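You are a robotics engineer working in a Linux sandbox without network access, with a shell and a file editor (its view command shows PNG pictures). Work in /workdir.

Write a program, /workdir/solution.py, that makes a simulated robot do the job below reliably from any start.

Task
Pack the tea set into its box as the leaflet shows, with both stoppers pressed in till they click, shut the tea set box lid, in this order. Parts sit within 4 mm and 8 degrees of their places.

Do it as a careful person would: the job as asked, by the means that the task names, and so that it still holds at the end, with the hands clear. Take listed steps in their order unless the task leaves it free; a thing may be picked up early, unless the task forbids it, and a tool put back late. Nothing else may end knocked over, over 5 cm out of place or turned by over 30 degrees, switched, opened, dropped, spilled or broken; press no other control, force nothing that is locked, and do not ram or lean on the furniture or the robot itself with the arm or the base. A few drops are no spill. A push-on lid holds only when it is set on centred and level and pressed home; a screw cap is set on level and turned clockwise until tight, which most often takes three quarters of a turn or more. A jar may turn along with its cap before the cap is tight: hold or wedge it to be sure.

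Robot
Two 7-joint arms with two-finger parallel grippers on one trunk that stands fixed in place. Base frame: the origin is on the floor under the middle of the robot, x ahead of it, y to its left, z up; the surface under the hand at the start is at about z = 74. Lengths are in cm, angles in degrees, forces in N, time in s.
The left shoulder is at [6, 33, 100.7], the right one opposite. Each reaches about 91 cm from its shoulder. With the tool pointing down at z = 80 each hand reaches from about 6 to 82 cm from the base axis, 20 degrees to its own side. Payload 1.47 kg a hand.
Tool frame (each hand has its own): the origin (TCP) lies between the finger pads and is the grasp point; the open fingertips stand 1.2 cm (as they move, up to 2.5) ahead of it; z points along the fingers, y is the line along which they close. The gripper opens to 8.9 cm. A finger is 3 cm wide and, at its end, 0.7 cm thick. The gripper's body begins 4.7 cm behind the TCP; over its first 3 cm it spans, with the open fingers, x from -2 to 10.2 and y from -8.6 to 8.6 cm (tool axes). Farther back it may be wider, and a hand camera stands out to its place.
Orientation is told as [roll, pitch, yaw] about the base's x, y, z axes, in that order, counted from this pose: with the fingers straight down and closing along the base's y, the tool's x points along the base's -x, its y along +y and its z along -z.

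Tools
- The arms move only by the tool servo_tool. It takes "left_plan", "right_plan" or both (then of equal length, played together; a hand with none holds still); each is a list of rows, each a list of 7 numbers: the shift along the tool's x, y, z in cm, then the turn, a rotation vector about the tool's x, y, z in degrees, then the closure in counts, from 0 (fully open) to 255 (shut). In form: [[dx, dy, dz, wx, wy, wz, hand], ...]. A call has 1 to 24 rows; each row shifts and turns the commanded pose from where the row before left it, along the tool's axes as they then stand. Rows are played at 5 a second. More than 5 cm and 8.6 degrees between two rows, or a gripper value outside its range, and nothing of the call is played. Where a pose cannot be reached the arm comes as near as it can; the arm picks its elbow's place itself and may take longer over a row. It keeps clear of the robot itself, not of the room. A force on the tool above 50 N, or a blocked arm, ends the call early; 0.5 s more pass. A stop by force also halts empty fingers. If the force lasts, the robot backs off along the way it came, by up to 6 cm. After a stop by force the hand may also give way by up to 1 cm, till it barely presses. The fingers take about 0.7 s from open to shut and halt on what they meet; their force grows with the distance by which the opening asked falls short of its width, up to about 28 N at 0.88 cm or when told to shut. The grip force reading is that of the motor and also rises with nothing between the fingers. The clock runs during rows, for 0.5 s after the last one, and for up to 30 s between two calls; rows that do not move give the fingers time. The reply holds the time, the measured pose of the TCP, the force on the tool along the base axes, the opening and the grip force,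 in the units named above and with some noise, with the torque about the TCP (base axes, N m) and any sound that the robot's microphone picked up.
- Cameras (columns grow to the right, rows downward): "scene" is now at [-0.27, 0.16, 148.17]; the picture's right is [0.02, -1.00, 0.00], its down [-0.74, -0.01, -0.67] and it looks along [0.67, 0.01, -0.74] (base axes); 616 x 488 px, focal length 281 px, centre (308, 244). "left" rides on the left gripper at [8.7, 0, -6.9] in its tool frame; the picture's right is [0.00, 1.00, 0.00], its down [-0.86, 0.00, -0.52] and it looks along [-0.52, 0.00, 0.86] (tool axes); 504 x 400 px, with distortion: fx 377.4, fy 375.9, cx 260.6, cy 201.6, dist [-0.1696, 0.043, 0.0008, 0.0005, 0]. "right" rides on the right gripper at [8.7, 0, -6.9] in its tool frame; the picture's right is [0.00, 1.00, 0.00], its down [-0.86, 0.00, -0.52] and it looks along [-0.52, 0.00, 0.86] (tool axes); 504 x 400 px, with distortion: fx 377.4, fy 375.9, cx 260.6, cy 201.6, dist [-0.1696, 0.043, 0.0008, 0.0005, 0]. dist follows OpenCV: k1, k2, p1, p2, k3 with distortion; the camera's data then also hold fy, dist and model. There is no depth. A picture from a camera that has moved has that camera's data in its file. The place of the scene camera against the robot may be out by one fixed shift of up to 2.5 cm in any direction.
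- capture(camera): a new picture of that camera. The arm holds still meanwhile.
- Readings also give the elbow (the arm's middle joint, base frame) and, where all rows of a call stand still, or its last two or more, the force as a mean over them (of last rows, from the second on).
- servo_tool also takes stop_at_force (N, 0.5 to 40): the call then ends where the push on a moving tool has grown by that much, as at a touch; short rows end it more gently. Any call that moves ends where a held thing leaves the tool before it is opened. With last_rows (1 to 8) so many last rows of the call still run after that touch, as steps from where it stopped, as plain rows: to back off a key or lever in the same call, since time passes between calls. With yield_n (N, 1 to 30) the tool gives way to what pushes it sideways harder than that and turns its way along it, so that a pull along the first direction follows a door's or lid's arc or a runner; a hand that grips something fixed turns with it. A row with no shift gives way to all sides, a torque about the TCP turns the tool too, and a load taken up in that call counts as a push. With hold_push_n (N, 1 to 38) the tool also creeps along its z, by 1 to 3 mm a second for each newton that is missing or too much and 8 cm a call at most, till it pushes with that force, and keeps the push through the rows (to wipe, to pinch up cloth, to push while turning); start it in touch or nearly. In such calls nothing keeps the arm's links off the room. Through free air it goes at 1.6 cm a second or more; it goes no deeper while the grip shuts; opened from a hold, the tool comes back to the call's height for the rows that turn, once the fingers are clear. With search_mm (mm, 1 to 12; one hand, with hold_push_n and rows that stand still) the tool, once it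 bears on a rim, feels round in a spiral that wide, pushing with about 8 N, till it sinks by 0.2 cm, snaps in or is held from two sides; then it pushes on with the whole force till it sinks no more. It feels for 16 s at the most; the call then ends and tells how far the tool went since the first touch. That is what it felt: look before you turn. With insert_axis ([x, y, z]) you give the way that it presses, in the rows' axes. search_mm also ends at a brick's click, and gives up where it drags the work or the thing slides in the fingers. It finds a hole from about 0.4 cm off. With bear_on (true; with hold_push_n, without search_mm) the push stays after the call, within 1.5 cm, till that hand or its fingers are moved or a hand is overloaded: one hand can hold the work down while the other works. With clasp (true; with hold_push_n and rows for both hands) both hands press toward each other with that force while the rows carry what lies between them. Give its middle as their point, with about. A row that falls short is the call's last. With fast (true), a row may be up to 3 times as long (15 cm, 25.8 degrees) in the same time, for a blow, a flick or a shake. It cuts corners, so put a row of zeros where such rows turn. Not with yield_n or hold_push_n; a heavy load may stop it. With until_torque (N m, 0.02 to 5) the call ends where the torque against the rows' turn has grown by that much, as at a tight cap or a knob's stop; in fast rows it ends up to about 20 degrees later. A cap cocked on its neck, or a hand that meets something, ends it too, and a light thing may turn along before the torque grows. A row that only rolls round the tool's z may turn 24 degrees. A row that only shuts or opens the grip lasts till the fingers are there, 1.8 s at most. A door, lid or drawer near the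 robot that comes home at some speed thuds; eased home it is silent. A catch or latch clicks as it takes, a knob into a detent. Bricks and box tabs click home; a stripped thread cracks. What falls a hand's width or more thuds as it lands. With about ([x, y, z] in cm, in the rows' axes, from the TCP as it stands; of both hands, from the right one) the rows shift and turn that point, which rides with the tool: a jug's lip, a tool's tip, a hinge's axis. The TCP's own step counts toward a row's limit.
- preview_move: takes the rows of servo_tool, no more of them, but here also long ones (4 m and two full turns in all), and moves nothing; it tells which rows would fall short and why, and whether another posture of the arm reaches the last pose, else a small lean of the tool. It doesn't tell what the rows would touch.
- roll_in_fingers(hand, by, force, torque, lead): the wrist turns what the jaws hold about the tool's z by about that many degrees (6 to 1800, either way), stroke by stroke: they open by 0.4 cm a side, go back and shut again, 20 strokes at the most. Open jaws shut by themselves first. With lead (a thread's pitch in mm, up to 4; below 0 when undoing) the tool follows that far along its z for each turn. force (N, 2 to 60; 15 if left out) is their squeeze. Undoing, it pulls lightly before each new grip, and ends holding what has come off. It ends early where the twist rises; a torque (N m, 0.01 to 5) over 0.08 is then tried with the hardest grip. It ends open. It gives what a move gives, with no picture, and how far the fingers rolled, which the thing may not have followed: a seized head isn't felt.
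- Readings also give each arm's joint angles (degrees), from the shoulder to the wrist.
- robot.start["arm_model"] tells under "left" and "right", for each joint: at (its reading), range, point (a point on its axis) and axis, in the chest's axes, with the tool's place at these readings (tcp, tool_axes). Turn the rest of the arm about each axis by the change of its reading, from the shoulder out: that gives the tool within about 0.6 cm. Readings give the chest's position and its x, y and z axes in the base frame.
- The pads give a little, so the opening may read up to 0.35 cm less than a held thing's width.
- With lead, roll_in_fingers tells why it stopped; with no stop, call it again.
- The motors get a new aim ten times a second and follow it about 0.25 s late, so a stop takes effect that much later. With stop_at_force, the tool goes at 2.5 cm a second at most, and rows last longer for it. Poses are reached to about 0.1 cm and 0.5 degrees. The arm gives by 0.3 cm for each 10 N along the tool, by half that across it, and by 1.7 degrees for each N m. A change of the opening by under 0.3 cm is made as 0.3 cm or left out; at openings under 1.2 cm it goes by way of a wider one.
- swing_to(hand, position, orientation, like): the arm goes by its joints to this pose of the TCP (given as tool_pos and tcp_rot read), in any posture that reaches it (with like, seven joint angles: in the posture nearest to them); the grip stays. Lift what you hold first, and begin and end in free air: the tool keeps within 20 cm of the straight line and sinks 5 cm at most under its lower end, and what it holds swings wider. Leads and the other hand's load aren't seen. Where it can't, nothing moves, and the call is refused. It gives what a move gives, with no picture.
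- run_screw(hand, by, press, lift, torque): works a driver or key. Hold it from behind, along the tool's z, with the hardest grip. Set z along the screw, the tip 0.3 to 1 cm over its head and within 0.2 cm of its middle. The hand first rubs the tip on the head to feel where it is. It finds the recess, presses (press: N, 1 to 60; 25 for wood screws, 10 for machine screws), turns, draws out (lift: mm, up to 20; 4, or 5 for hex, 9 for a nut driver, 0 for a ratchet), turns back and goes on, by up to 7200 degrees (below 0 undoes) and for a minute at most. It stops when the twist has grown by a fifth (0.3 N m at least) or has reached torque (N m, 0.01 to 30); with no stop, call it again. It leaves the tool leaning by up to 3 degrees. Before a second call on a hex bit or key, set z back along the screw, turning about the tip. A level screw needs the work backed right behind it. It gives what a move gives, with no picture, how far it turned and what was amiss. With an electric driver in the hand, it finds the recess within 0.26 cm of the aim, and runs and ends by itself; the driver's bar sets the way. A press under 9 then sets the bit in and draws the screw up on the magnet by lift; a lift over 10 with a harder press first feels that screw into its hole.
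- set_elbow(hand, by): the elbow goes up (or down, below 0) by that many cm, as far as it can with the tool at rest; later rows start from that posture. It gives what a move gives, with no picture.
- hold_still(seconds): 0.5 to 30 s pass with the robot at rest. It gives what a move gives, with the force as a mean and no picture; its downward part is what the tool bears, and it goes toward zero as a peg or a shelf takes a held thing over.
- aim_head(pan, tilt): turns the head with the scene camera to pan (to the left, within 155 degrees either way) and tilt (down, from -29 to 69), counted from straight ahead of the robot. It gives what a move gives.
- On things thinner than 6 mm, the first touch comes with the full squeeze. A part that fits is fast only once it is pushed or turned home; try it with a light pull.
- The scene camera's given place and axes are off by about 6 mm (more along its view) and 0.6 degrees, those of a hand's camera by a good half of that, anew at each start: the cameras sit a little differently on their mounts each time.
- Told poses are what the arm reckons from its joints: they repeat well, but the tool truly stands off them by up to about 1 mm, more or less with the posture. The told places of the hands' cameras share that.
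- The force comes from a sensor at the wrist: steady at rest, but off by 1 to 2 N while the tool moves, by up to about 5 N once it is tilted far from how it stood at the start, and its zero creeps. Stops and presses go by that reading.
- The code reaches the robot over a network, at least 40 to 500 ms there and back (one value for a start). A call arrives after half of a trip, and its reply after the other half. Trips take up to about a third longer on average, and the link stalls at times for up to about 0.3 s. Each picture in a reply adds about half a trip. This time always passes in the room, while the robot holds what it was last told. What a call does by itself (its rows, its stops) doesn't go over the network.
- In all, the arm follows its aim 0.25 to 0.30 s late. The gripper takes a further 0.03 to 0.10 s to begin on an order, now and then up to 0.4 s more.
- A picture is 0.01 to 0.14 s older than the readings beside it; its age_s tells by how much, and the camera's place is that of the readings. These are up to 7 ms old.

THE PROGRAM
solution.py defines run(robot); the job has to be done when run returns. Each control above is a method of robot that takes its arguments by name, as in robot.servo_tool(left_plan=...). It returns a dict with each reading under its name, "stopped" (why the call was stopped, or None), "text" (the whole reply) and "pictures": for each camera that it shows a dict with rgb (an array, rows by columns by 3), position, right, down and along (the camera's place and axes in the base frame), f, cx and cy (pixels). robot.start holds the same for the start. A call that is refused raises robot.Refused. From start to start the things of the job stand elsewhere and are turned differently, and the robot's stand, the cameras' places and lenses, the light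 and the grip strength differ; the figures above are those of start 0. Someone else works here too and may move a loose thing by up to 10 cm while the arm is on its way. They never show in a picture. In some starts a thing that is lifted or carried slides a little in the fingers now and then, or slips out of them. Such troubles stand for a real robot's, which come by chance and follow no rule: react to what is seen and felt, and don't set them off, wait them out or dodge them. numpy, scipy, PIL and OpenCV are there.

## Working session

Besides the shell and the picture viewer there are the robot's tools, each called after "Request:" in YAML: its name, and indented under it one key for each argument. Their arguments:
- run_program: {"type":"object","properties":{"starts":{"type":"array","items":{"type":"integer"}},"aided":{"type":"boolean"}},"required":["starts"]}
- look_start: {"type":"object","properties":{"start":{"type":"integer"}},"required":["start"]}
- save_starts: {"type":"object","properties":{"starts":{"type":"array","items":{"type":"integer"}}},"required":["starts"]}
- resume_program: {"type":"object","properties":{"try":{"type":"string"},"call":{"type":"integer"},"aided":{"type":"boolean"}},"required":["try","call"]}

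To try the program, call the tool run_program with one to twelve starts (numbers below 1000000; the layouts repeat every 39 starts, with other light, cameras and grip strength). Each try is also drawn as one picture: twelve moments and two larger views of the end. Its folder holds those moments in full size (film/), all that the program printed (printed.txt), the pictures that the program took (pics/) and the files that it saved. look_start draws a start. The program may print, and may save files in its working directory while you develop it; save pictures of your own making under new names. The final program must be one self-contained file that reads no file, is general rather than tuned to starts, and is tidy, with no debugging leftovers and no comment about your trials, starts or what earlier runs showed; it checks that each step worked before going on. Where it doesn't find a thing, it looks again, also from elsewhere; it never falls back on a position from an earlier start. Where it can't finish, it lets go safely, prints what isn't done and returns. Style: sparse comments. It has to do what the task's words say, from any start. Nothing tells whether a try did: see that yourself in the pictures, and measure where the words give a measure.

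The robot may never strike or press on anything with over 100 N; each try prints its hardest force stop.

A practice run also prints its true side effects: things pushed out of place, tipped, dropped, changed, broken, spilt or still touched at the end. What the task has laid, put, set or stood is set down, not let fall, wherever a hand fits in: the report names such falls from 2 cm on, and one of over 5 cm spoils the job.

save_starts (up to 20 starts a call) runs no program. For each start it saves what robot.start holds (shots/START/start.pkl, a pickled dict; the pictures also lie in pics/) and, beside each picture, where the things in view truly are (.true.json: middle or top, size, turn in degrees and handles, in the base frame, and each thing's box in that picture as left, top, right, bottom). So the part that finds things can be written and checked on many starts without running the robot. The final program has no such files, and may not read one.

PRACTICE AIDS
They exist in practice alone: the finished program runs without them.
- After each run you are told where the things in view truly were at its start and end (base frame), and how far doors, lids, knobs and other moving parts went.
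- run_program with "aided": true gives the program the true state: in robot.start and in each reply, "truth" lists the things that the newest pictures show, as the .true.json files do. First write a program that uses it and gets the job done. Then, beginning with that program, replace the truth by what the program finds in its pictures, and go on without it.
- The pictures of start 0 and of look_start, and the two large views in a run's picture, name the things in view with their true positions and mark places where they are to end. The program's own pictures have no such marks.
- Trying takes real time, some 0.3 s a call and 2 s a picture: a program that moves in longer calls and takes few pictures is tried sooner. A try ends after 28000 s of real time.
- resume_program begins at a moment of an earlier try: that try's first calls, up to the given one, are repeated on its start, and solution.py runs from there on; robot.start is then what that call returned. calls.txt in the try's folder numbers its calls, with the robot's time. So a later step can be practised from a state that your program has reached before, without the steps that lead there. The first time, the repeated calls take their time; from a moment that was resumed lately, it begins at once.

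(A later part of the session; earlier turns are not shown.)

```bash
cd /workdir/dev; cat > c35.py <<'EOF'
from ed import *
cut(C,"def any_way_up(","def search(",'''def patches(view, colours, scale):
    """For each colour: its patches in the picture, and how deep in one each pixel lies."""
    tone = cv2.GaussianBlur(view.tone, (0, 0), 1.2)
    shrink = max(1.0, scale / 2)
    small = cv2.resize(np.clip(40 * tone[..., 2], 0, 255).astype(np.uint8), None, fx=1 / shrink, fy=1 / shrink)
    table = cv2.resize(cv2.medianBlur(small, 29), tuple(view.size.tolist())) / 40
    for colour in colours:
        mask = coloured(tone, colour, table) & (view.covered == 0)
        mask = cv2.morphologyEx(mask.astype(np.uint8), cv2.MORPH_OPEN, np.ones((3, 3)))
        mask = cv2.morphologyEx(mask, cv2.MORPH_CLOSE, np.ones((int(0.4 * scale) | 1,) * 2))
        holes, count = ndimage.label(mask == 0)
        mask[(np.bincount(holes.ravel(), minlength=count + 1) < 22 * scale**2)[holes]] = 1
        depth = cv2.distanceTransform(np.pad(mask, 1), cv2.DIST_L2, 5)[1:-1, 1:-1]
        yield colour, mask, cv2.GaussianBlur(depth, (0, 0), 1.5)


def blobs(view, floor=TABLE):
    """(kind, pose) for each patch of colour that could be a part standing at this height."""
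    scale, found = float(view.scale(view.point_at(view.centre, floor)[0])), []
    for colour, mask, depth in patches(view, dict.fromkeys(kind.patch[0] for kind in KINDS), scale):
        peaks = np.argwhere((depth == ndimage.maximum_filter(depth, int(2 * scale))) & (depth > 0.5 * scale)
                            & (depth < 6 * scale))
        labels, taken = ndimage.label(mask)[0], []
        for row, column in sorted(peaks.tolist(), key=lambda p: -depth[p[0], p[1]]):
            point, turn = view.point_at([column, row], floor + 1.8)[0], 0.0
            if colour == 'bamboo':
                patch = view.point_at(np.argwhere(labels == labels[row, column])[::5, ::-1], floor + 1)
                if len(patch) < 5 or norm(np.ptp(patch, axis=0)) > 18:
                    continue
                point, turn = patch.mean(0), bearing(np.linalg.eigh(np.cov(patch[:, :2].T))[1][:, 1])
            if view.shows(point[None])[0] and all(norm(point - other) > 2.0 for other in taken):
                taken.append(point)
                found += [(kind, frame([*view.point_at(view.project(point), floor + kind.patch[1])[0, :2], floor], turn))
                          for kind in KINDS if kind.patch[0] == colour]
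    return found


def middle_of(views, kind, point, known):
    """The place near the point that lies deepest in the kind's colour in all views, outside the known parts."""
    across = np.arange(-3, 3.1, 0.3)
    cells, depths = point + grid(across, across, np.arange(-0.6, 6, 0.3)), []
    for part in known:
        x, y, z = apply(inverse(part.pose), cells).T
        cells = cells[np.hypot(x, y) >= np.interp(z, part.kind.z, part.kind.r, 0, 0)]
    for view in views:
        scale = float(view.scale(point))
        (_, _, depth), = patches(view, [kind.colour], scale)
        depths.append(np.minimum(view.sample(view.project(cells), depth, 0) / scale, kind.radius))
    return cells[(np.sqrt(depths).mean(0) - 0.02 * norm(cells - point - 2 * UP)).argmax()]


def any_way_up(views, kind, starts, spread):
    """Of the poses to which these starts settle, the one that best fits the views, and how well it does."""
    def facing(view, pose):
        toward = view.position - apply(pose, UP * kind.height)
        return max(toward @ pose[:3, 2] / norm(toward), 0)

    def edges_at(view, pose):
        return np.r_[silhouette(view, kind, pose), kind.inner[::2] if facing(view, pose) > 0.6 else NO_EDGES]

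    def sign(view, pose):
        edges, scale = silhouette(view, kind, pose), float(view.scale(pose[:3, 3]))
        pixels, normals = on_screen(view, edges[view.shows(apply(pose, edges[:, 0]))], pose)
        if len(pixels) < 12:
            return 0.0
        table = np.percentile(np.nan_to_num(view.sample(pixels + 1.2 * scale * normals)[:, 2], nan=4.0), 65)
        top = view.sample(view.project(apply(pose, circle(*kind.heart[:2], 16))))
        heart = coloured(top, kind.heart[2], table).mean()
        inside = coloured(view.sample(pixels - 0.4 * scale * normals), kind.colour, table).mean()
        sharp = crispness(view, pixels, normals, max(1.5, 0.08 * scale)).mean()
        return sharp * inside**0.2 * (1 + facing(view, pose) * (heart - 0.5) / 2)

    fits = []
    for start in starts:
        axes = frame(apply(start, UP * kind.height / 2))
        pose, agree = fit(views, edges_at, start, spread, (1.0, 0.6, 0.3, 0.15), axes=axes)
        fits.append((pose, agree * np.mean([sign(view, pose) for view in views]) * (1.1 - lean_of(pose) / 900)))
    return max(fits, key=lambda one: one[1])


def leanings(kind, leans):
    """Turns that lay the part over by each of these angles, in all directions."""
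    return [frame(turn=turn) @ frame(turn=(0, lean, 0))
            for lean in leans for turn in range(0, 360, 360 if kind.round and lean in (0, 180) else 30)]


''')
sub(G,"""            pose, match = any_way_up(views, kind, point, world.on_table(point)) if views else (None, 0)
""","""            pose, match = world.fit_fallen(views, kind, point) if views else (None, 0)
""")
sub(E,"""    def forget(self, part, radius):""",'''    def fit_fallen(self, views, kind, point):
        """The pose near the point at which a fallen part best fits the views, and how well it does."""
        starts = []
        if self.on_table(point):
            for turned in leanings(kind, [0, 180, *SIDE_RESTS.get(kind, [])]):
                body = apply(turned, kind.body)
                starts.append(frame(point - [*body.mean(0)[:2], body[:, 2].min()]) @ turned)
            return any_way_up(views, kind, starts, (1, 1, 0, 0, 0, 15))
        views = [view.but(solids=view.solids + [self.foam()]) for view in views]
        middle = middle_of(views, kind, point, self.parts)
        starts += [frame(middle) @ turned @ frame(-UP * kind.height / 2) for turned in leanings(kind, (0, 35, 90, 135, 180))]
        starts += [self.seat_pose(seat) for seat in self.empty_seats() if seat.kind is kind]
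        return any_way_up(views, kind, [start for start in starts if norm(start[:3, 3] - middle) < 6], (1, 1, 1, 15, 15, 15))

    def forget(self, part, radius):''')
sub(E,"""    def on_table(self""","""    def foam(self):
        return cuboid(self.box, (-HALF_X, HALF_X), (-HALF_Y, HALF_Y), (0, FOAM))

    def on_table(self""")
sub(E,"""        foam = cuboid(self.box, (-HALF_X, HALF_X), (-HALF_Y, HALF_Y), (0, FOAM))
        gap = np.full""","""        gap = np.full""")
sub(E,"self.room + rim + [foam]:","self.room + rim + [self.foam()]:")
sub(G,"""        foam = cuboid(world.box, (-HALF_X, HALF_X), (-HALF_Y, HALF_Y), (0, FOAM))
        views = [view.but(pose=world.box @ inverse(box) @ view.pose, solids=view.solids + [foam])""","""        views = [view.but(pose=world.box @ inverse(box) @ view.pose, solids=view.solids + [world.foam()])""")
sub(G,"""            empty = width < arm.opening + 0.2
            if empty or world.on_table(part.at):
                world.mirages += [(kind, part.at)] * empty
                world.forget(part, 14)
""","""            empty = width < arm.opening + 0.2
            if empty:
                world.mirages.append((kind, part.at))
            if empty or world.on_table(part.at):
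                world.forget(part, 14)
""")
sub(A,"7.2, 2.0, 2.55,","7.2, 1.5, 2.55,")
sub(F,"stop = (gap <= 0.08) & (height < 0.7) & may_drop","stop = (gap <= 0.08) & (height < 1) & may_drop")
sub(G,"< (12 if kind is POT_LID else 5.5))","< {POT_LID: 12, POT: 8}.get(kind, 5.5))")
sub(T,"""_any = any_way_up
def any_way_up(views, kind, point, level):
    T, m = _any(views, kind, point, level); _say('  ## any_way_up', kind.name, level, 'match %.2f lean %.0f dir %.0f' % (m, lean_of(T), bearing(T[:3, 2])), apply(T, UP * kind.height / 2)); return T, m
""","""_meth(World, 'fit_fallen', lambda s, a, r: 'any_way_up %s %s match %.2f lean %.0f dir %.0f %s from %s views %d' % (a[1].name, s.on_table(a[2]), r[1], lean_of(r[0]), bearing(r[0][:3, 2]), apply(r[0], UP * a[1].height / 2), a[2], len(a[0])))
""")
EOF
python3 c35.py; sh build.sh; cat > fa.py <<'EOF'
# refit all logged examinations of fallen parts: fa.py RUNS..  (v.png shows the first view of each)
from pics import *
import re,sys,time
K={k.name:k for k in KINDS}
def cases(pat):
  for f in sorted(glob.glob('/workdir/runs/%s*/trace.txt'%pat)):
    L=open(f).read().splitlines();last=None;P=None
    for l in L:
        if m:=re.match(r'\d+ PIC (\d+)',l): last=int(m[1])
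        if m:=re.search(r'any_way_up ([a-z ]+) (True|False) match (\S+) lean (\S+)',l):
            P=P or pics(f.split('/')[-2]);n=int(re.search(r'views (\d)',l)[1]) if 'views' in l else 3
            ps=P[last-n+1:last+1];w=World();w.box=ps[-1]['box'];w.angle=ps[-1]['angle'];w.front,w.left,w.leaflet=10,90,frame((200,0,74),-90)
            w.parts=[Part(K[k],T,seat=s is not None and SEATS[s] or None) for k,T,s in ps[-1]['parts']]
            views=[mkview(p) for p in ps]
            for v in views: v.solids=w.solids()
            if q:=re.search(r'from \[([^]]*)\]',l): point=np.array(q[1].split(),float)
            else:
                M=[np.eye(3)-np.outer(v.told[:3,2],v.told[:3,2]) for v in views];point=np.linalg.solve(sum(M),sum(a@v.told[:3,3] for a,v in zip(M,views)));point[2]=74 if m[2]=='True' else 74+FOAM
            yield f.split('/')[-2],last,K[m[1]],m[2]=='True',float(m[3]),float(m[4]),ps,w,views,point
if __name__=='__main__':
  ims=[]
  for pat in sys.argv[2:]:
    for run,last,kind,level,old,lean,ps,w,views,point in cases(pat):
        if sys.argv[1]=='box' and level or sys.argv[1]=='table' and not level: continue
        w.on_table=lambda p:level;t0=time.time();T,m=w.fit_fallen(views,kind,point);c=apply(T,UP*kind.height/2)
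        tr=[t for p in ps for t in p['truth'] if t['name'].endswith(kind.name.split()[-1]) and norm(np.array(t['centre'])-point)<7]
        t=min(tr,key=lambda t:norm(np.array(t['centre'])-c),default=None)
        print(len(ims),run,last,kind.name,'old %.2f/%d new %.2f/%d'%(old,lean,m,lean_of(T)),'z %.1f'%c[2],t and 'true lean %d off %s'%(t['tilt'],(c-t['centre']).round(1)),'%.1fs'%(time.time()-t0))
        row=[]
        for p,v in zip(ps,views):
            cv=Canvas(p,1);cv.dots(v.project(apply(T,np.r_[silhouette(v,kind,T),kind.inner][:,0])),(0,0,255),1);x,y=np.clip(v.project(point+2*UP),100,[404,300]).astype(int)
            cv.im=cv.im[y-100:y+100,x-100:x+100];row.append(cv.out(len(ims) if not row else ''))
        ims.append(np.hstack((row*3)[:3]))
  sheet(ims,3)
EOF
./py fa.py box 046 048 053
```

```text
0 046_start4 33 pitcher old 0.40/2 new 0.93/1 z 77.5 true lean 0 off [0.  0.  0.1] 0.8s
1 048_start141 45 black stopper old 0.07/55 new 0.91/1 z 80.0 None 0.8s
2 053_start173 28 white caddy old 0.20/83 new 0.32/139 z 78.7 true lean 34 off [-0.3 -0.2  0.5] 0.8s
3 053_start173 82 white caddy old 0.18/45 new 0.93/32 z 78.2 true lean 33 off [-0.1 -0.2 -0. ] 0.8s
4 053_start173 138 white caddy old 0.17/138 new 0.28/1 z 77.7 true lean 33 off [-0.2 -0.1 -0.4] 0.9s
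5 053_start174 39 black stopper old 0.91/31 new 1.07/1 z 78.4 None 0.8s
6 053_start177 36 pot old 0.23/135 new 0.58/150 z 77.2 true lean 0 off [ 0.  -0.8 -0. ] 0.8s
7 053_start177 79 pot old 0.14/90 new 0.83/0 z 77.2 true lean 0 off [ 0.1 -0.8 -0. ] 0.8s
8 053_start177 82 pot old 0.16/128 new 0.76/0 z 77.2 true lean 0 off [ 0.1 -0.8  0. ] 0.8s
9 053_start177 127 pot old 0.13/95 new 0.80/0 z 77.2 true lean 0 off [ 0.1 -0.8 -0. ] 0.8s
```

View /workdir/dev/v.png

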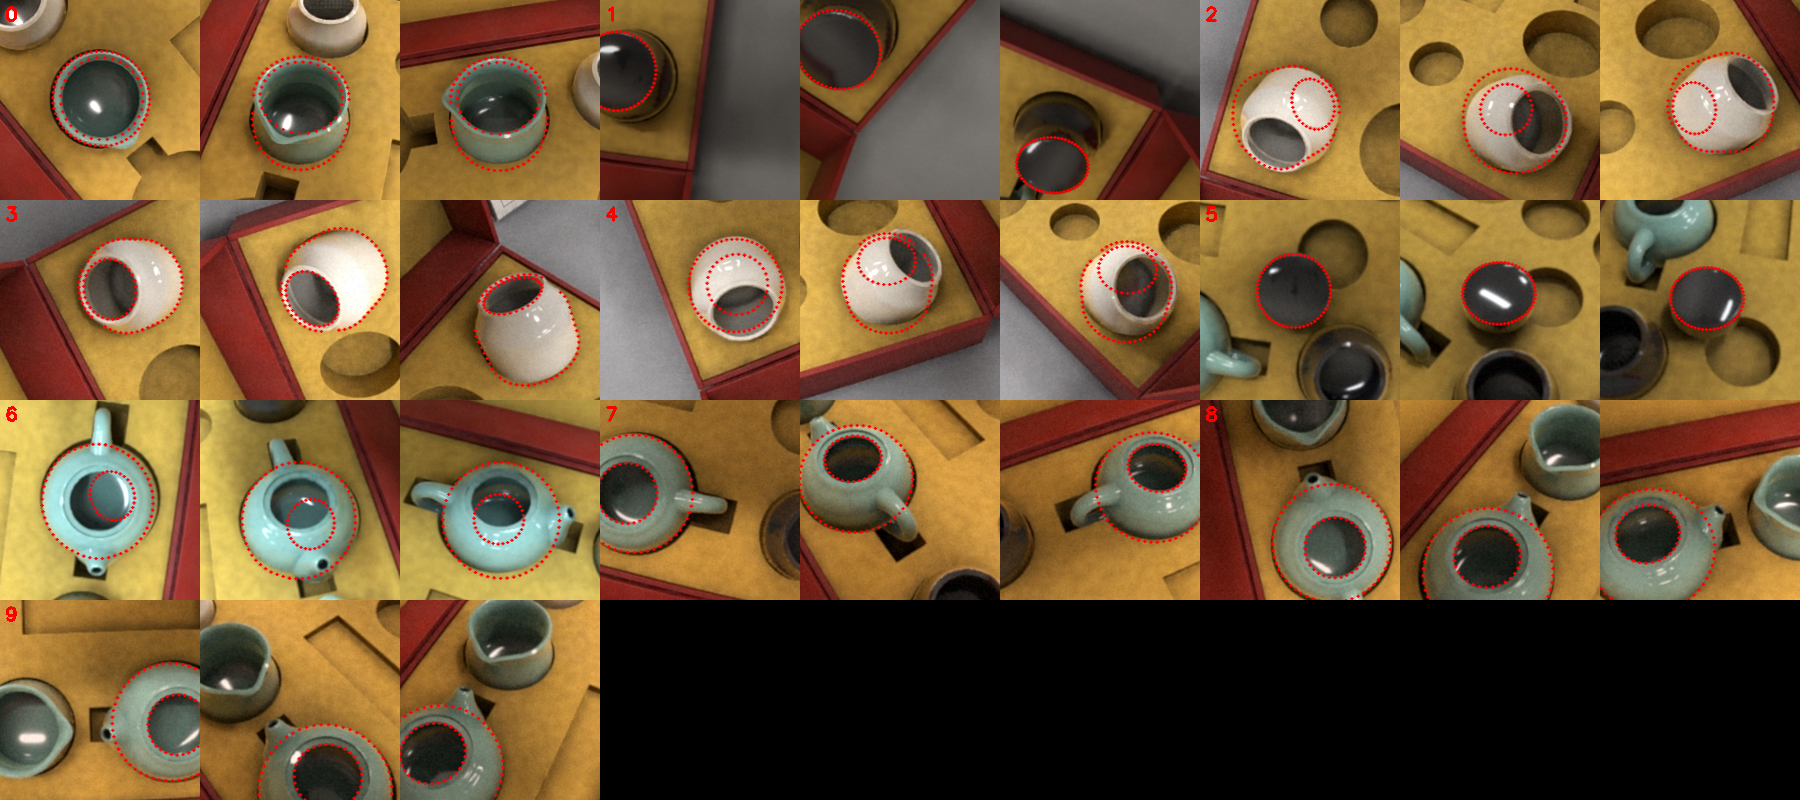

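```bash
cd /workdir/dev; cat > fb.py <<'EOF'
from fa import *
import sol_all as S
want={('053_start173',28),('053_start173',138),('053_start177',36)}
for run,last,kind,level,old,lean,ps,w,views,point in cases('053'):
    if (run,last) not in want: continue
    views=[v.but(solids=v.solids+[w.foam()]) for v in views]
    mid=middle_of(views,kind,point,w.parts);t=[t for p in ps for t in p['truth'] if t['name'].endswith(kind.name.split()[-1]) and norm(np.array(t['centre'])-point)<7][0]
    print(run,last,'middle off',(mid-t['centre']).round(1))
    c=np.array(t['centre'])+(0,-0.75*(kind is POT),0)
    for name,cc in (('mid',mid),('true',c)):
      for spans in ((1.0,0.6,0.3,0.15),(0.5,0.3,0.15)):
        R=[]
        for turned in leanings(kind,(0,35)):
            st=frame(cc)@turned@frame(-UP*kind.height/2)
            f0=S.fit;S.fit=lambda v,e,p,s,sp,axes:f0(v,e,p,s,spans,axes=axes)
            T,m=any_way_up(views,kind,[st],(1,1,1,15,15,15));S.fit=f0;R.append('%.2f/%d'%(m,lean_of(T)))
        print(name,spans[0],' '.join(R))
EOF
./py fb.py
```

```text
053_start173 28 middle off [-1.1 -0.5  0.7]
mid 1.0 0.10/21 0.10/31 0.11/39 0.12/43 0.16/55 0.10/27 0.12/23 0.12/35 0.17/46 0.15/38 0.13/42 0.17/36 0.14/25
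mid 0.5 0.08/1 0.10/34 0.10/39 0.11/39 0.08/41 0.07/32 0.10/35 0.09/36 0.13/37 0.13/38 0.11/36 0.10/35 0.09/34
true 1.0 0.24/4 0.65/33 0.56/35 0.24/31 0.25/37 0.18/34 0.16/36 0.23/43 0.15/35 0.18/41 0.22/34 0.26/30 0.59/33
true 0.5 0.16/6 0.65/33 0.32/34 0.23/35 0.13/36 0.14/34 0.25/33 0.21/36 0.14/33 0.22/37 0.22/30 0.24/33 0.67/33
053_start173 138 middle off [-1.2 -0.9  1.1]
mid 1.0 0.07/12 0.07/28 0.10/33 0.11/42 0.10/38 0.07/33 0.05/36 0.08/33 0.11/42 0.09/38 0.08/35 0.09/31 0.07/35
mid 0.5 0.05/3 0.06/32 0.08/38 0.07/36 0.08/33 0.10/33 0.06/36 0.07/36 0.10/40 0.09/37 0.08/34 0.09/36 0.06/37
true 1.0 0.25/10 0.93/32 0.67/31 0.34/27 0.30/31 0.23/33 0.32/31 0.32/39 0.23/37 0.17/37 0.33/28 0.32/30 0.94/32
true 0.5 0.20/8 0.93/32 0.41/32 0.30/30 0.27/34 0.18/32 0.24/32 0.27/35 0.23/36 0.17/32 0.33/30 0.34/31 0.94/32
053_start177 36 middle off [-0.1 -0.9  0.5]
mid 1.0 0.50/0 0.49/13 0.53/24 0.41/16 0.55/14 0.39/20 0.41/21 0.37/28 0.44/27 0.47/30 0.43/27 0.33/20 0.40/19
mid 0.5 0.67/0 0.49/22 0.56/26 0.44/26 0.24/27 0.37/25 0.31/28 0.30/32 0.40/31 0.46/31 0.29/29 0.25/29 0.39/25
true 1.0 0.50/0 0.49/16 0.52/23 0.52/26 0.44/25 0.42/27 0.42/21 0.35/27 0.44/27 0.46/32 0.47/27 0.41/26 0.46/20
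true 0.5 0.49/0 0.54/24 0.57/25 0.40/32 0.46/30 0.38/31 0.32/30 0.34/31 0.40/30 0.42/32 0.28/34 0.30/36 0.42/29
```

```bash
cd /workdir/dev; cat > c36.py <<'EOF'
from ed import *
cut(C,"def middle_of(","def any_way_up(",'''def placings(views, kind, turns, cells):
    """For each turn, the pose with its middle at that cell where its outline best rings the kind's colour."""
    middle, scores = cells.mean(0), np.zeros((len(turns), len(cells)))
    poses = [frame(middle) @ turn @ frame(-UP * kind.height / 2) for turn in turns]
    for view in views:
        scale = float(view.scale(middle))
        (_, mask, _), = patches(view, [kind.colour], scale)
        mask = cv2.GaussianBlur(mask.astype(np.float32), (0, 0), 0.15 * scale)
        for score, pose in zip(scores, poses):
            pixels, normals = on_screen(view, silhouette(view, kind, pose, 28), pose)
            pixels = view.project(cells)[:, None] + (pixels - view.project(middle)) * view.scale(cells)[:, None, None] / scale
            inside, outside = (view.sample(pixels + side * scale * normals, mask, 0) for side in (-0.35, 0.35))
            score += (inside - outside + np.minimum(contrast(view, pixels, normals, 0.35 * scale), 0.5)).mean(1)
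    return [frame(cells[score.argmax()] - middle) @ pose for score, pose in zip(scores, poses)]


''')
sub(C,"spread, (1.0, 0.6, 0.3, 0.15), axes=axes)","spread, spans, axes=axes)")
sub(C,"def any_way_up(views, kind, starts, spread):","def any_way_up(views, kind, starts, spread, spans):")
sub(C,"(1.1 - lean_of(pose) / 900)","(1.15 - lean_of(pose) / 500)")
cut(E,"        starts = []\n        if self.on_table(point):","    def forget(",'''        if self.on_table(point):
            bodies = [(turn, apply(turn, kind.body)) for turn in leanings(kind, [0, 180, *SIDE_RESTS.get(kind, [])])]
            starts = [frame(point - [*body.mean(0)[:2], body[:, 2].min()]) @ turn for turn, body in bodies]
            return any_way_up(views, kind, starts, (1, 1, 0, 0, 0, 15), (1.0, 0.6, 0.3, 0.15))
        across = np.arange(-3, 3.1, 0.5)
        cells = point + grid(across, across, np.arange(-0.5, 5.1, 0.5))
        for part in self.parts:
            x, y, z = apply(inverse(part.pose), cells).T
            cells = cells[np.hypot(x, y) >= np.interp(z, part.kind.z, part.kind.r, 0, 0)]
        seats = [self.seat_pose(seat) for seat in self.empty_seats() if seat.kind is kind]
        starts = placings(views, kind, leanings(kind, (0, 30, 60, 90, 135, 180)), cells)
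        starts += [pose for pose in seats if norm(pose[:3, 3] - point) < 6]
        views = [view.but(solids=view.solids + [self.foam()]) for view in views]
        return any_way_up(views, kind, starts, (1, 1, 1, 15, 15, 15), (0.6, 0.4, 0.25, 0.15))

''')
EOF
python3 c36.py; sh build.sh; ./py fa.py box 046 048 053;  ./py fa.py table 046 047 050 051_start155 052 053_start174 
```

```text
0 046_start4 33 pitcher old 0.40/2 new 0.94/1 z 77.5 true lean 0 off [0.1 0.  0.1] 1.6s
1 048_start141 45 black stopper old 0.07/55 new 0.99/2 z 80.0 None 1.6s
2 053_start173 28 white caddy old 0.20/83 new 0.69/33 z 77.9 true lean 34 off [ 0.  -0.  -0.3] 1.6s
3 053_start173 82 white caddy old 0.18/45 new 0.95/32 z 78.2 true lean 33 off [-0.1 -0.2 -0. ] 1.6s
4 053_start173 138 white caddy old 0.17/138 new 0.96/32 z 78.2 true lean 33 off [ 0.1 -0.   0.1] 1.6s
5 053_start174 39 black stopper old 0.91/31 new 1.18/1 z 78.4 None 1.6s
6 053_start177 36 pot old 0.23/135 new 0.55/146 z 76.6 true lean 0 off [-0.  -0.6 -0.6] 1.6s
7 053_start177 79 pot old 0.14/90 new 0.86/0 z 77.2 true lean 0 off [ 0.1 -0.8 -0. ] 1.6s
8 053_start177 82 pot old 0.16/128 new 0.80/0 z 77.2 true lean 0 off [ 0.1 -0.8  0. ] 1.6s
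9 053_start177 127 pot old 0.13/95 new 0.81/0 z 77.2 true lean 0 off [ 0.1 -0.8 -0. ] 1.5s
0 046_start6 39 pot old 0.87/0 new 0.97/0 z 76.4 true lean 0 off [-0.2 -0.7 -0. ] 0.0s
1 047_start5 31 pot old 0.87/0 new 0.93/0 z 76.4 true lean 0 off [ 0.  -0.7 -0. ] 0.0s
2 047_start53 63 tea pet old 1.08/0 new 1.13/0 z 75.2 true lean 0 off [-0.1 -0.2 -0.2] 0.2s
3 050_start149 35 pot old 0.98/0 new 1.03/0 z 76.4 true lean 0 off [ 0.1 -0.8 -0. ] 0.0s
4 050_start151 48 pitcher old 1.06/0 new 1.00/0 z 76.6 true lean 0 off [-0.  -0.1  0. ] 0.2s
5 051_start155 35 pot old 0.92/0 new 0.90/0 z 76.4 true lean 0 off [ 0.4 -0.4 -0. ] 0.0s
6 051_start155 40 pot old 0.99/0 new 1.03/0 z 76.4 true lean 0 off [ 0.4 -0.4 -0. ] 0.0s
7 051_start155 45 pot old 0.92/0 new 0.92/0 z 76.4 true lean 0 off [ 0.4 -0.5 -0. ] 0.0s
8 052_start165 37 pot old 0.84/0 new 0.92/0 z 76.4 true lean 0 off [-0.4 -0.6 -0. ] 0.0s
9 052_start172 61 black stopper old 0.14/90 new 0.17/90 z 76.0 None 0.4s
10 052_start172 98 black stopper old 0.04/90 new 0.04/90 z 76.0 None 0.4s
11 052_start172 101 black stopper old 0.03/47 new 0.03/47 z 75.7 None 0.4s
12 052_start172 104 black stopper old 0.07/90 new 0.06/90 z 76.0 None 0.4s
13 052_start172 107 black stopper old 0.01/90 new 0.01/90 z 76.0 None 0.4s
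14 052_start172 148 black stopper old 0.11/90 new 0.12/90 z 76.0 None 0.4s
15 053_start174 43 black stopper old 0.71/0 new 0.77/0 z 75.1 None 0.4s
```

```bash
cd /workdir/dev; cat > c37.py <<'EOF'
from ed import *
sub(C,'''"""Of the poses to which these starts settle, the one that best fits the views, and how well it does."""''','''"""The poses to which a fallen part settles from these starts, and how well each fits the views."""''')
sub(C,"""    fits = []
    for start in starts:
        axes""","""    for start in starts:
        axes""")
sub(C,"""        fits.append((pose, agree * np.mean([sign(view, pose) for view in views]) * (1.15 - lean_of(pose) / 500)))
    return max(fits, key=lambda one: one[1])
""","""        yield pose, agree * np.mean([sign(view, pose) for view in views]) * (1.15 - lean_of(pose) / 500)
""")
sub(E,"            return any_way_up(views, kind, starts, (1, 1, 0, 0, 0, 15), (1.0, 0.6, 0.3, 0.15))","            return max(any_way_up(views, kind, starts, (1, 1, 0, 0, 0, 15), (1.0, 0.6, 0.3, 0.15)), key=lambda one: one[1])")
sub(E,"""        return any_way_up(views, kind, starts, (1, 1, 1, 15, 15, 15), (0.6, 0.4, 0.25, 0.15))
""","""        fits = any_way_up(views, kind, starts, (1, 1, 1, 15, 15, 15), (0.6, 0.4, 0.25, 0.15))
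        return max(fits, key=lambda one: one[1] - self.sunk(apply(one[0], kind.body)))

    def sunk(self, points):
        \"\"\"Whether any of the points lies well inside the foam.\"\"\"
        local = apply(inverse(self.box), points)
        floor = FOAM * (np.abs(local[:, :2]) < [HALF_X, HALF_Y]).all(1)
        for seat in SEATS:
            floor[norm(local[:, :2] - seat.at[:2]) < seat.radius + 0.3 * bool(seat.radius)] = seat.at[2]
        return bool((local[:, 2] < floor - 0.7).any())
""")
EOF
python3 c37.py; sh build.sh; ./py fa.py box 053_start177 053_start173; sh tr.sh 053_start179 405 421 210 | grep -v "genexpr"
```

```text
0 053_start177 36 pot old 0.23/135 new 0.55/25 z 77.1 true lean 0 off [ 0.2 -0.7 -0.1] 1.5s
1 053_start177 79 pot old 0.14/90 new 0.86/0 z 77.2 true lean 0 off [ 0.1 -0.8 -0. ] 1.5s
2 053_start177 82 pot old 0.16/128 new 0.80/0 z 77.2 true lean 0 off [ 0.1 -0.8  0. ] 1.5s
3 053_start177 127 pot old 0.13/95 new 0.81/0 z 77.2 true lean 0 off [ 0.1 -0.8 -0. ] 1.5s
4 053_start173 28 white caddy old 0.20/83 new 0.69/33 z 77.9 true lean 34 off [ 0.  -0.  -0.3] 1.5s
5 053_start173 82 white caddy old 0.18/45 new 0.95/32 z 78.2 true lean 33 off [-0.1 -0.2 -0. ] 1.5s
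6 053_start173 138 white caddy old 0.17/138 new 0.96/32 z 78.2 true lean 33 off [ 0.1 -0.   0.1] 1.5s
405 642 l carry>go>swing 24 [75.03 31.23 103.7] [-25.5 33.5 175.6] F [-0.2 0.7 -1.1] o 4.93 27.4 
406 649 l carry>go>swing 21 [72.52 21.38 112.64] [0.3 59.8 -162.9] F [-0.3 0.8 -1.3] o 4.93 28.0 
407 655 l carry>go>swing 24 [68.54 17.5 101.72] [1.9 43.7 -158.6] F [0. 0.9 -0.7] o 4.93 27.8 STOP row 13 (left hand): the force on the tool changed by as much as was asked; the 
!! Setback: the left hand did not arrive: STOP row 13 (left hand): the force on the tool changed by as much as was asked; the commanded pose now lies on the row's line, as far along as the tool got
408 657 l _recover>recover>line 24 [68.62 17.54 101.67] [0.8 43.9 -159.3] F [0.2 0.6 -0.7] o 4.93 26.8 STOP row 2 (left hand): the force on the tool changed by as much as was asked; the c
409 658 l release>let_go>grip 1 [68.62 17.53 101.67] [0.2 44. -159.8] F [0. 1. -0.8] o 6.27 0.0 heard: thud 
410 659 l release>let_go>line 5 [68.57 17.53 105.7] [-0.6 43.7 -160.4] F [-0.1 0.7 -1.1] o 6.27 0.1 
411 666 l travel>go>swing 24 [71.15 13.09 103.21] [-8.3 35.5 -168.6] F [-0.2 1.2 -0.7] o 6.27 0.0 
412 671 l travel>go>swing 24 [73.04 11.61 104.] [-9.7 29.2 -170.3] F [-0.3 0.5 -0.6] o 6.27 0.1 
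413 677 l travel>go>swing 24 [74.54 14.48 109.04] [-6.5 26.2 -166.1] F [-0.2 0.6 -0.7] o 6.27 0.0 
414 682 l travel>go>swing 22 [74.67 21.52 116.2] [-0.6 25.2 -157.8] F [-0.4 0.9 -0.5] o 6.27 0.2 
!! Setback: something has fallen, perhaps the lid
415 684 l park>go>swing 0 [58.48 29.87 115.64] [-0.1 13.5 -173.] F [-0.3 0.6 -0.7] o 6.27 0.0 
416 686 l park>go>swing 0 [28.03 48.04 111.97] [-0.2 10. -170.1] F [0.5 1. -0.8] o 6.27 0.0 
417 PIC 80 scene bring_lid_to>check_box>look_from_head
 ## check_box (108, ([45.34, 9.09]), -89.0483225408302)
418 690 l travel>go>swing 0 [68.62 17.4 105.82] [0.1 11.8 -157.5] F [-0.1 0.7 -1.] o 6.27 0.0 
419 690 l travel>go>grip 1 [68.6 17.52 105.96] [0.2 11.9 -157.4] F [-0.2 1.1 -0.6] o 6.27 0.1 
420 692 l take>align>line 3 [68.58 17.55 104.98] [0.2 11.9 -157.4] F [-0.3 0.7 -0.5] o 6.27 0.0 
```

```bash
cd /workdir/dev; sh tr.sh 053_start179 388 407 230 | grep -v "genexpr"; cat ../src/b_arm.py | sed -n 60,237p; head -c 400 ../runs/053_start179/printed.txt
```

```text
388 603 r put>align>line 3 [38.49 0.16 82.12] [-0.1 0.5 106.] F [-0.5 0.2 -0.5] o 4.93 27.2 
389 605 r put>feel_down>line 9 [38.37 0.19 80.34] [-0.1 0.5 106.] F [-0.5 0. -0.8] o 4.93 27.4 
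 ## feel_down (None, (0.01))
390 606 r put>press_home>line 2 [38.45 0.2 80.12] [-0.1 0.5 106.] F [-0.5 -0.1 -0.4] o 4.93 27.6 
391 607 r release>let_go>grip 1 [38.44 0.21 80.13] [-0.1 0.5 106.] F [-0.5 -0.2 -0.3] o 6.31 0.0 
392 609 r release>let_go>line 5 [38.46 0.18 84.19] [-0.1 0.5 106.] F [-0.4 -0.2 -0.5] o 6.31 0.1 
393 PIC 78 right sits_well>look>look
 settle box agree 1.00 d [0.02 -0.03 -0.02] rot [0. 0. 0.04]
 measure cup agree 1.00 d [0.03 0.06 0.15] rot [0.1 0.96 -0.]
 ## sits_well ('cup', True, ([0.03, 0.06, 0.15, 0.1 , 0.96, -0.]), ('true', [0.01, 0.05, 0.01], 'yaw', 0, 'tilt', 0, 'box', [-0.04, 0.11]))
394 613 r park>go>swing 0 [27.99 -48.01 111.99] [0.2 10.2 170.1] F [-0.5 -0.7 -0.5] o 6.31 0.0 
395 616 l travel>go>swing 0 [70.44 32.86 86.94] [0.2 53.5 86.9] F [-0.3 0.8 -0.8] o 6.25 0.0 
396 618 l travel>go>swing 0 [68.46 27.95 82.15] [-0.3 59.8 76.3] F [-0.6 1. -1.3] o 6.25 0.0 
397 PIC 79 left reach_for>look>look
 judge [('strainer', 0.35, 0.88, [-0.05, 0.21]), ('cup', 0.44, 1.0, [-0.03, -0.01])]
 ## reach_for ('cup', ([68.25, 27.3 , 74.]), -58, 'left', ([68.39, 27.89, 78.09, -103.42, 60.]), ([38.06, -6.09, 80.01, 45.95, 60.]), (0.0), ('true', [0.06, -0.1, 0.03], 'yaw', 0, 'tilt', 0, 'box', [-0.04, 0.11]))
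398 619 l take>align>line 3 [68.36 27.92 81.13] [-0.2 59.8 76.5] F [-0.2 0.9 -0.7] o 6.25 0.0 
399 621 l pack>take>line 8 [68.41 27.97 78.11] [-0.1 59.8 76.5] F [-0.4 0.7 -0.9] o 6.25 0.1 
400 623 l pack>take>grip 1 [68.41 27.97 78.12] [-0.1 59.8 76.5] F [-0.7 1. -0.8] o 4.93 27.2 
401 624 l pack>take>line 5 [68.39 27.91 82.11] [-0.1 59.8 76.5] F [-0.5 1. -1.2] o 4.93 27.2 
402 625 l carry>go>swing 0 [68.94 30.43 83.61] [-0.1 59.8 76.5] F [0.1 0.9 -0.8] o 4.93 27.6 
403 631 l carry>go>swing 24 [69.39 33.57 83.3] [20.3 12.4 123.1] F [-0.1 0.9 -1.5] o 4.93 27.4 
404 636 l carry>go>swing 24 [72.54 36.13 91.23] [-10.8 0.9 156.6] F [-0.2 0.7 -1.2] o 4.93 27.6 
405 642 l carry>go>swing 24 [75.03 31.23 103.7] [-25.5 33.5 175.6] F [-0.2 0.7 -1.1] o 4.93 27.4 
406 649 l carry>go>swing 21 [72.52 21.38 112.64] [0.3 59.8 -162.9] F [-0.3 0.8 -1.3] o 4.93 28.0 
407 655 l carry>go>swing 24 [68.54 17.5 101.72] [1.9 43.7 -158.6] F [0. 0.9 -0.7] o 4.93 27.8 STOP row 13 (left hand): the force on the tool changed by as much as was asked; the 
!! Setback: the left hand did not arrive: STOP row 13 (left hand): the force on the tool changed by as much as was asked; the commanded pose now lies on the row's line, as far along as the tool got

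    def unwound(self, states):
        """The same states, with the heading that the last joint can reach without a full turn."""
        states, azimuth = np.array(states, float), self.azimuth(states)
        states[..., 3] = azimuth + wrap(states[..., 3] - azimuth)
        return states

    def guess(self, states, T):
        upper, fore, offset = 29.77, 35.12, 7.6
        azimuth = self.azimuth(states)
        wrist = T[:, :3, 3] - 24.7 * T[:, :3, 2] - self.shoulder
        lean = np.arctan2(T[:, 0, 2] * cos(azimuth) + T[:, 1, 2] * sin(azimuth), -T[:, 2, 2])
        out, up = norm(wrist[:, :2]) - offset * np.cos(lean), wrist[:, 2] - offset * np.sin(lean)
        d = np.clip(np.hypot(out, up), 14, 64)
        q = np.zeros((len(T), 7))
        q[:, 0] = np.radians(azimuth) * self.axes[0, 2]
        q[:, 1] = np.arctan2(out, up) - np.arccos((upper**2 + d**2 - fore**2) / (2 * upper * d)) - 0.177
        q[:, 3] = np.pi + 0.4 - np.arccos((upper**2 + fore**2 - d**2) / (2 * upper * fore))
        q[:, 5] = np.pi - lean - q[:, 1] - q[:, 3]
        q[:, 6] = np.radians(azimuth - states[:, 3]) * np.sign(self.axes[6] @ self.tool[:, 2])
        return q

    def solve(self, states):
        """Joint angles for the states, and whether each is well within the arm's range."""
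        T = tool_frame(states)
        q = self.guess(states, T)
        for _ in range(10):
            tcp, R, points, axes = self.forward(q)
            error = np.c_[(T[:, :3, 3] - tcp) / 30,
                          Rotation.from_matrix(T[:, :3, :3] @ R.transpose(0, 2, 1)).as_rotvec()]
            if np.abs(error).max() < 1e-3:
                break
            J = np.concatenate([np.cross(axes, tcp[:, None] - points) / 30, axes], 2)
            J[:, 2] = 0
            step = np.linalg.solve(J @ J.transpose(0, 2, 1) + 5e-4 * np.eye(7), J @ error[..., None])[..., 0]
            q += step * np.minimum(1, 0.5 / (np.abs(step).max(1, keepdims=True) + 1e-9))
        inside = (q > self.range[:, 0] + 0.12) & (q < self.range[:, 1] - 0.12)
        return q, (norm(error) < 0.005) & inside.all(1) & (q[:, 3] > 0.62) & (q[:, 5] > 0.2)

    def balls(self, q):
        """Balls along the upper arm, forearm and wrist."""
        points = self.forward(q)[2]
        share = np.linspace(0, 1, 8)[:, None]
        centres = np.concatenate([points[:, None, 1] + share[3:] * (points[:, None, 3] - points[:, None, 1]),
                                  points[:, None, 3] + share[1:] * (points[:, None, 5] - points[:, None, 3])], 1)
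        return centres, np.full(centres.shape[1], 6.5)

    def sweep(self, a, b):
        """Joint angles and tool poses on a swing from one (joints, pose) to another."""
        count = 2 + int(norm((b[0] - a[0]) * [70, 70, 50, 55, 30, 30, 14]) / 1.5)
        share = np.linspace(0, 1, count)[:, None]
        q = a[0] + share * (b[0] - a[0])
        tcp, R = self.forward(q)[:2]
        poses = np.tile(np.eye(4), (count, 1, 1))
        poses[:, :3, :3] = R
        poses[:, :3, 3] = tcp + (1 - share) * (a[1][:3, 3] - tcp[0]) + share * (b[1][:3, 3] - tcp[-1])
        return q, poses


class Arm:
    def __init__(self, robot, side):
        self.robot, self.side, self.reading = robot, side, robot.start
        self.chain = Chain(robot.start, side)
        self.home = np.array([28, 48 * SIDES[side], 112, 10 * SIDES[side], 10.0])
        self.aimed, self.opening, self.load, self.trail = self.pose, OPEN, None, []
        self.sounds, self.bumped = '', None
        self.eye, self.balance, self.wide_view = np.zeros(6), np.zeros(2), None

    def read(self, name):
        return np.array(self.reading[f'{self.side}_{name}'], float)

    @property
    def pose(self):
        T = frame(self.read('tool_pos'))
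        T[:3, :3] = Rotation.from_euler('xyz', self.read('tcp_rot'), degrees=True).as_matrix() @ DOWN
        return T

    @property
    def state(self):
        T = self.pose
        return self.chain.unwound([*T[:3, 3], bearing(T[:2, 1]) + 90, np.degrees(np.arctan2(T[2, 0], -T[2, 2]))])

    @property
    def posture(self):
        return np.radians(self.read('joint angles')), self.pose

    def wrench(self, about):
        """The force on the tool, and its torque about a point in N cm."""
        force = self.read('wrist_force')
        return np.array([force, 100 * self.read('moment') + np.cross(self.pose[:3, 3] - about, force)])

    def posture_at(self, state):
        return self.chain.solve(state[None])[0][0], tool_frame(state)

    def balls(self, posture):
        """The room that the arm takes up."""
        links, radii = self.chain.balls(posture[0][None])
        hand = np.r_[BODY_BALLS, [(0, y, -2, 4) for y in (-2.5, 2.5)]]
        return np.r_[np.c_[links[0], radii + 1.5], np.c_[apply(posture[1], hand[:, :3]), hand[:, 3] + 1.5]]

    def take_in(self, reply):
        self.reading = reply
        self.sounds += ''.join(line for line in reply['text'].splitlines() if line.startswith('heard'))
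        return reply['stopped']

    def heard(self, sound):
        """Whether this sound has come since the last asking."""
        sounds, self.sounds = self.sounds, ''
        return sound in sounds

    def swing(self, posture):
        """Move by the joints or, after a bump, gently in rows. Gives the reason if the move was stopped."""
        joints, T = posture
        self.trail.append(self.state)
        if not self.bumped:
            with suppress(self.robot.Refused):
                self.bumped = self.take_in(self.robot.swing_to(
                    hand=self.side, position=T[:3, 3].tolist(), like=np.degrees(joints).tolist(),
                    orientation=Rotation.from_matrix(T[:3, :3] @ DOWN).as_euler('xyz', degrees=True).tolist()))
                self.aimed = self.pose if self.bumped else T
                return self.bumped
        self.bumped = self.follow(np.r_[self.chain.sweep(self.posture, posture)[1][1:], [T]], stop_at_force=12)
        return self.bumped

    def play(self, rows, **options):
        closure = float(np.clip(255 * (1 - self.opening / OPEN), 0, 255))
        plan = [[*map(float, row), closure] for row in rows]
        if stopped := self.take_in(self.robot.servo_tool(**{f'{self.side}_plan': plan}, **options)):
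            self.aimed = self.pose
        return stopped

    def follow(self, poses, **options):
        """Move through the poses. Gives the reason if the move was stopped."""
        for first in range(0, len(poses), 23):
            rows = []
            for goal in poses[first:first + 23]:
                row = twist(inverse(self.aimed) @ goal)
                rows.append(row / max(1, norm(row[:3]) / 4.9, norm(row[3:]) / 8.5))
                self.aimed = self.aimed @ frame(rows[-1][:3], rows[-1][3:])
            if stopped := self.play(rows + [np.zeros(6)], **options):
                return stopped
            if norm(twist(inverse(self.aimed) @ self.pose) * [1, 1, 1, 0.2, 0.2, 0.2]) > 0.6:
                self.aimed = self.pose
        return None

    def line(self, goal, step=1.0, **options):
        return self.follow(tool_frame(between(self.state, self.chain.unwound(goal), step, 4)), **options)

    def align(self, goal):
        """Come to rest exactly at the goal."""
        for _ in range(2):
            if stopped := self.line(goal):
                return stopped
            if norm(twist(inverse(self.aimed) @ self.pose) * [1, 1, 1, 0.1, 0.1, 0.1]) < 0.13:
                break
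            self.play(np.zeros((1, 6)))
            self.aimed = self.pose
        return None

    def grip(self, opening):
        if abs(opening - self.opening) > 0.01:
            self.opening = opening
            self.play(np.zeros((1, 6)))

    def let_go(self):
        self.grip(min(self.opening + SQUEEZE + LEEWAY, OPEN))
        self.load = None
        self.line(shifted(self.state, UP * HOVER))

    def holds_load(self):
        return self.load is not None and self.read('opening') > self.opening + 0.3

    def look(self):
        view = View(self.robot.capture(camera=self.side)['pictures'][self.side], self.balance)
        view.mount(self.eye)
        balls = finger_balls(float(self.read('opening')))
        view.cover_balls(apply(self.pose, balls[:, :3]), balls[:, 3] + 0.15)
        return view
[407] Setback: the left hand did not arrive: stopped in row 13 (left hand): the force on the tool changed by as much as was asked; the commanded pose now lies on the row's line, as far along as the tool got
[414] Setback: something has fallen, perhaps the lid
BUG   self.take(part, way)
    ~~~~~~~~~^^^^^^^^^^^
  File "solution.py", line 1949, in take
    world.mirages += [(kind, part.at)] * empty
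```

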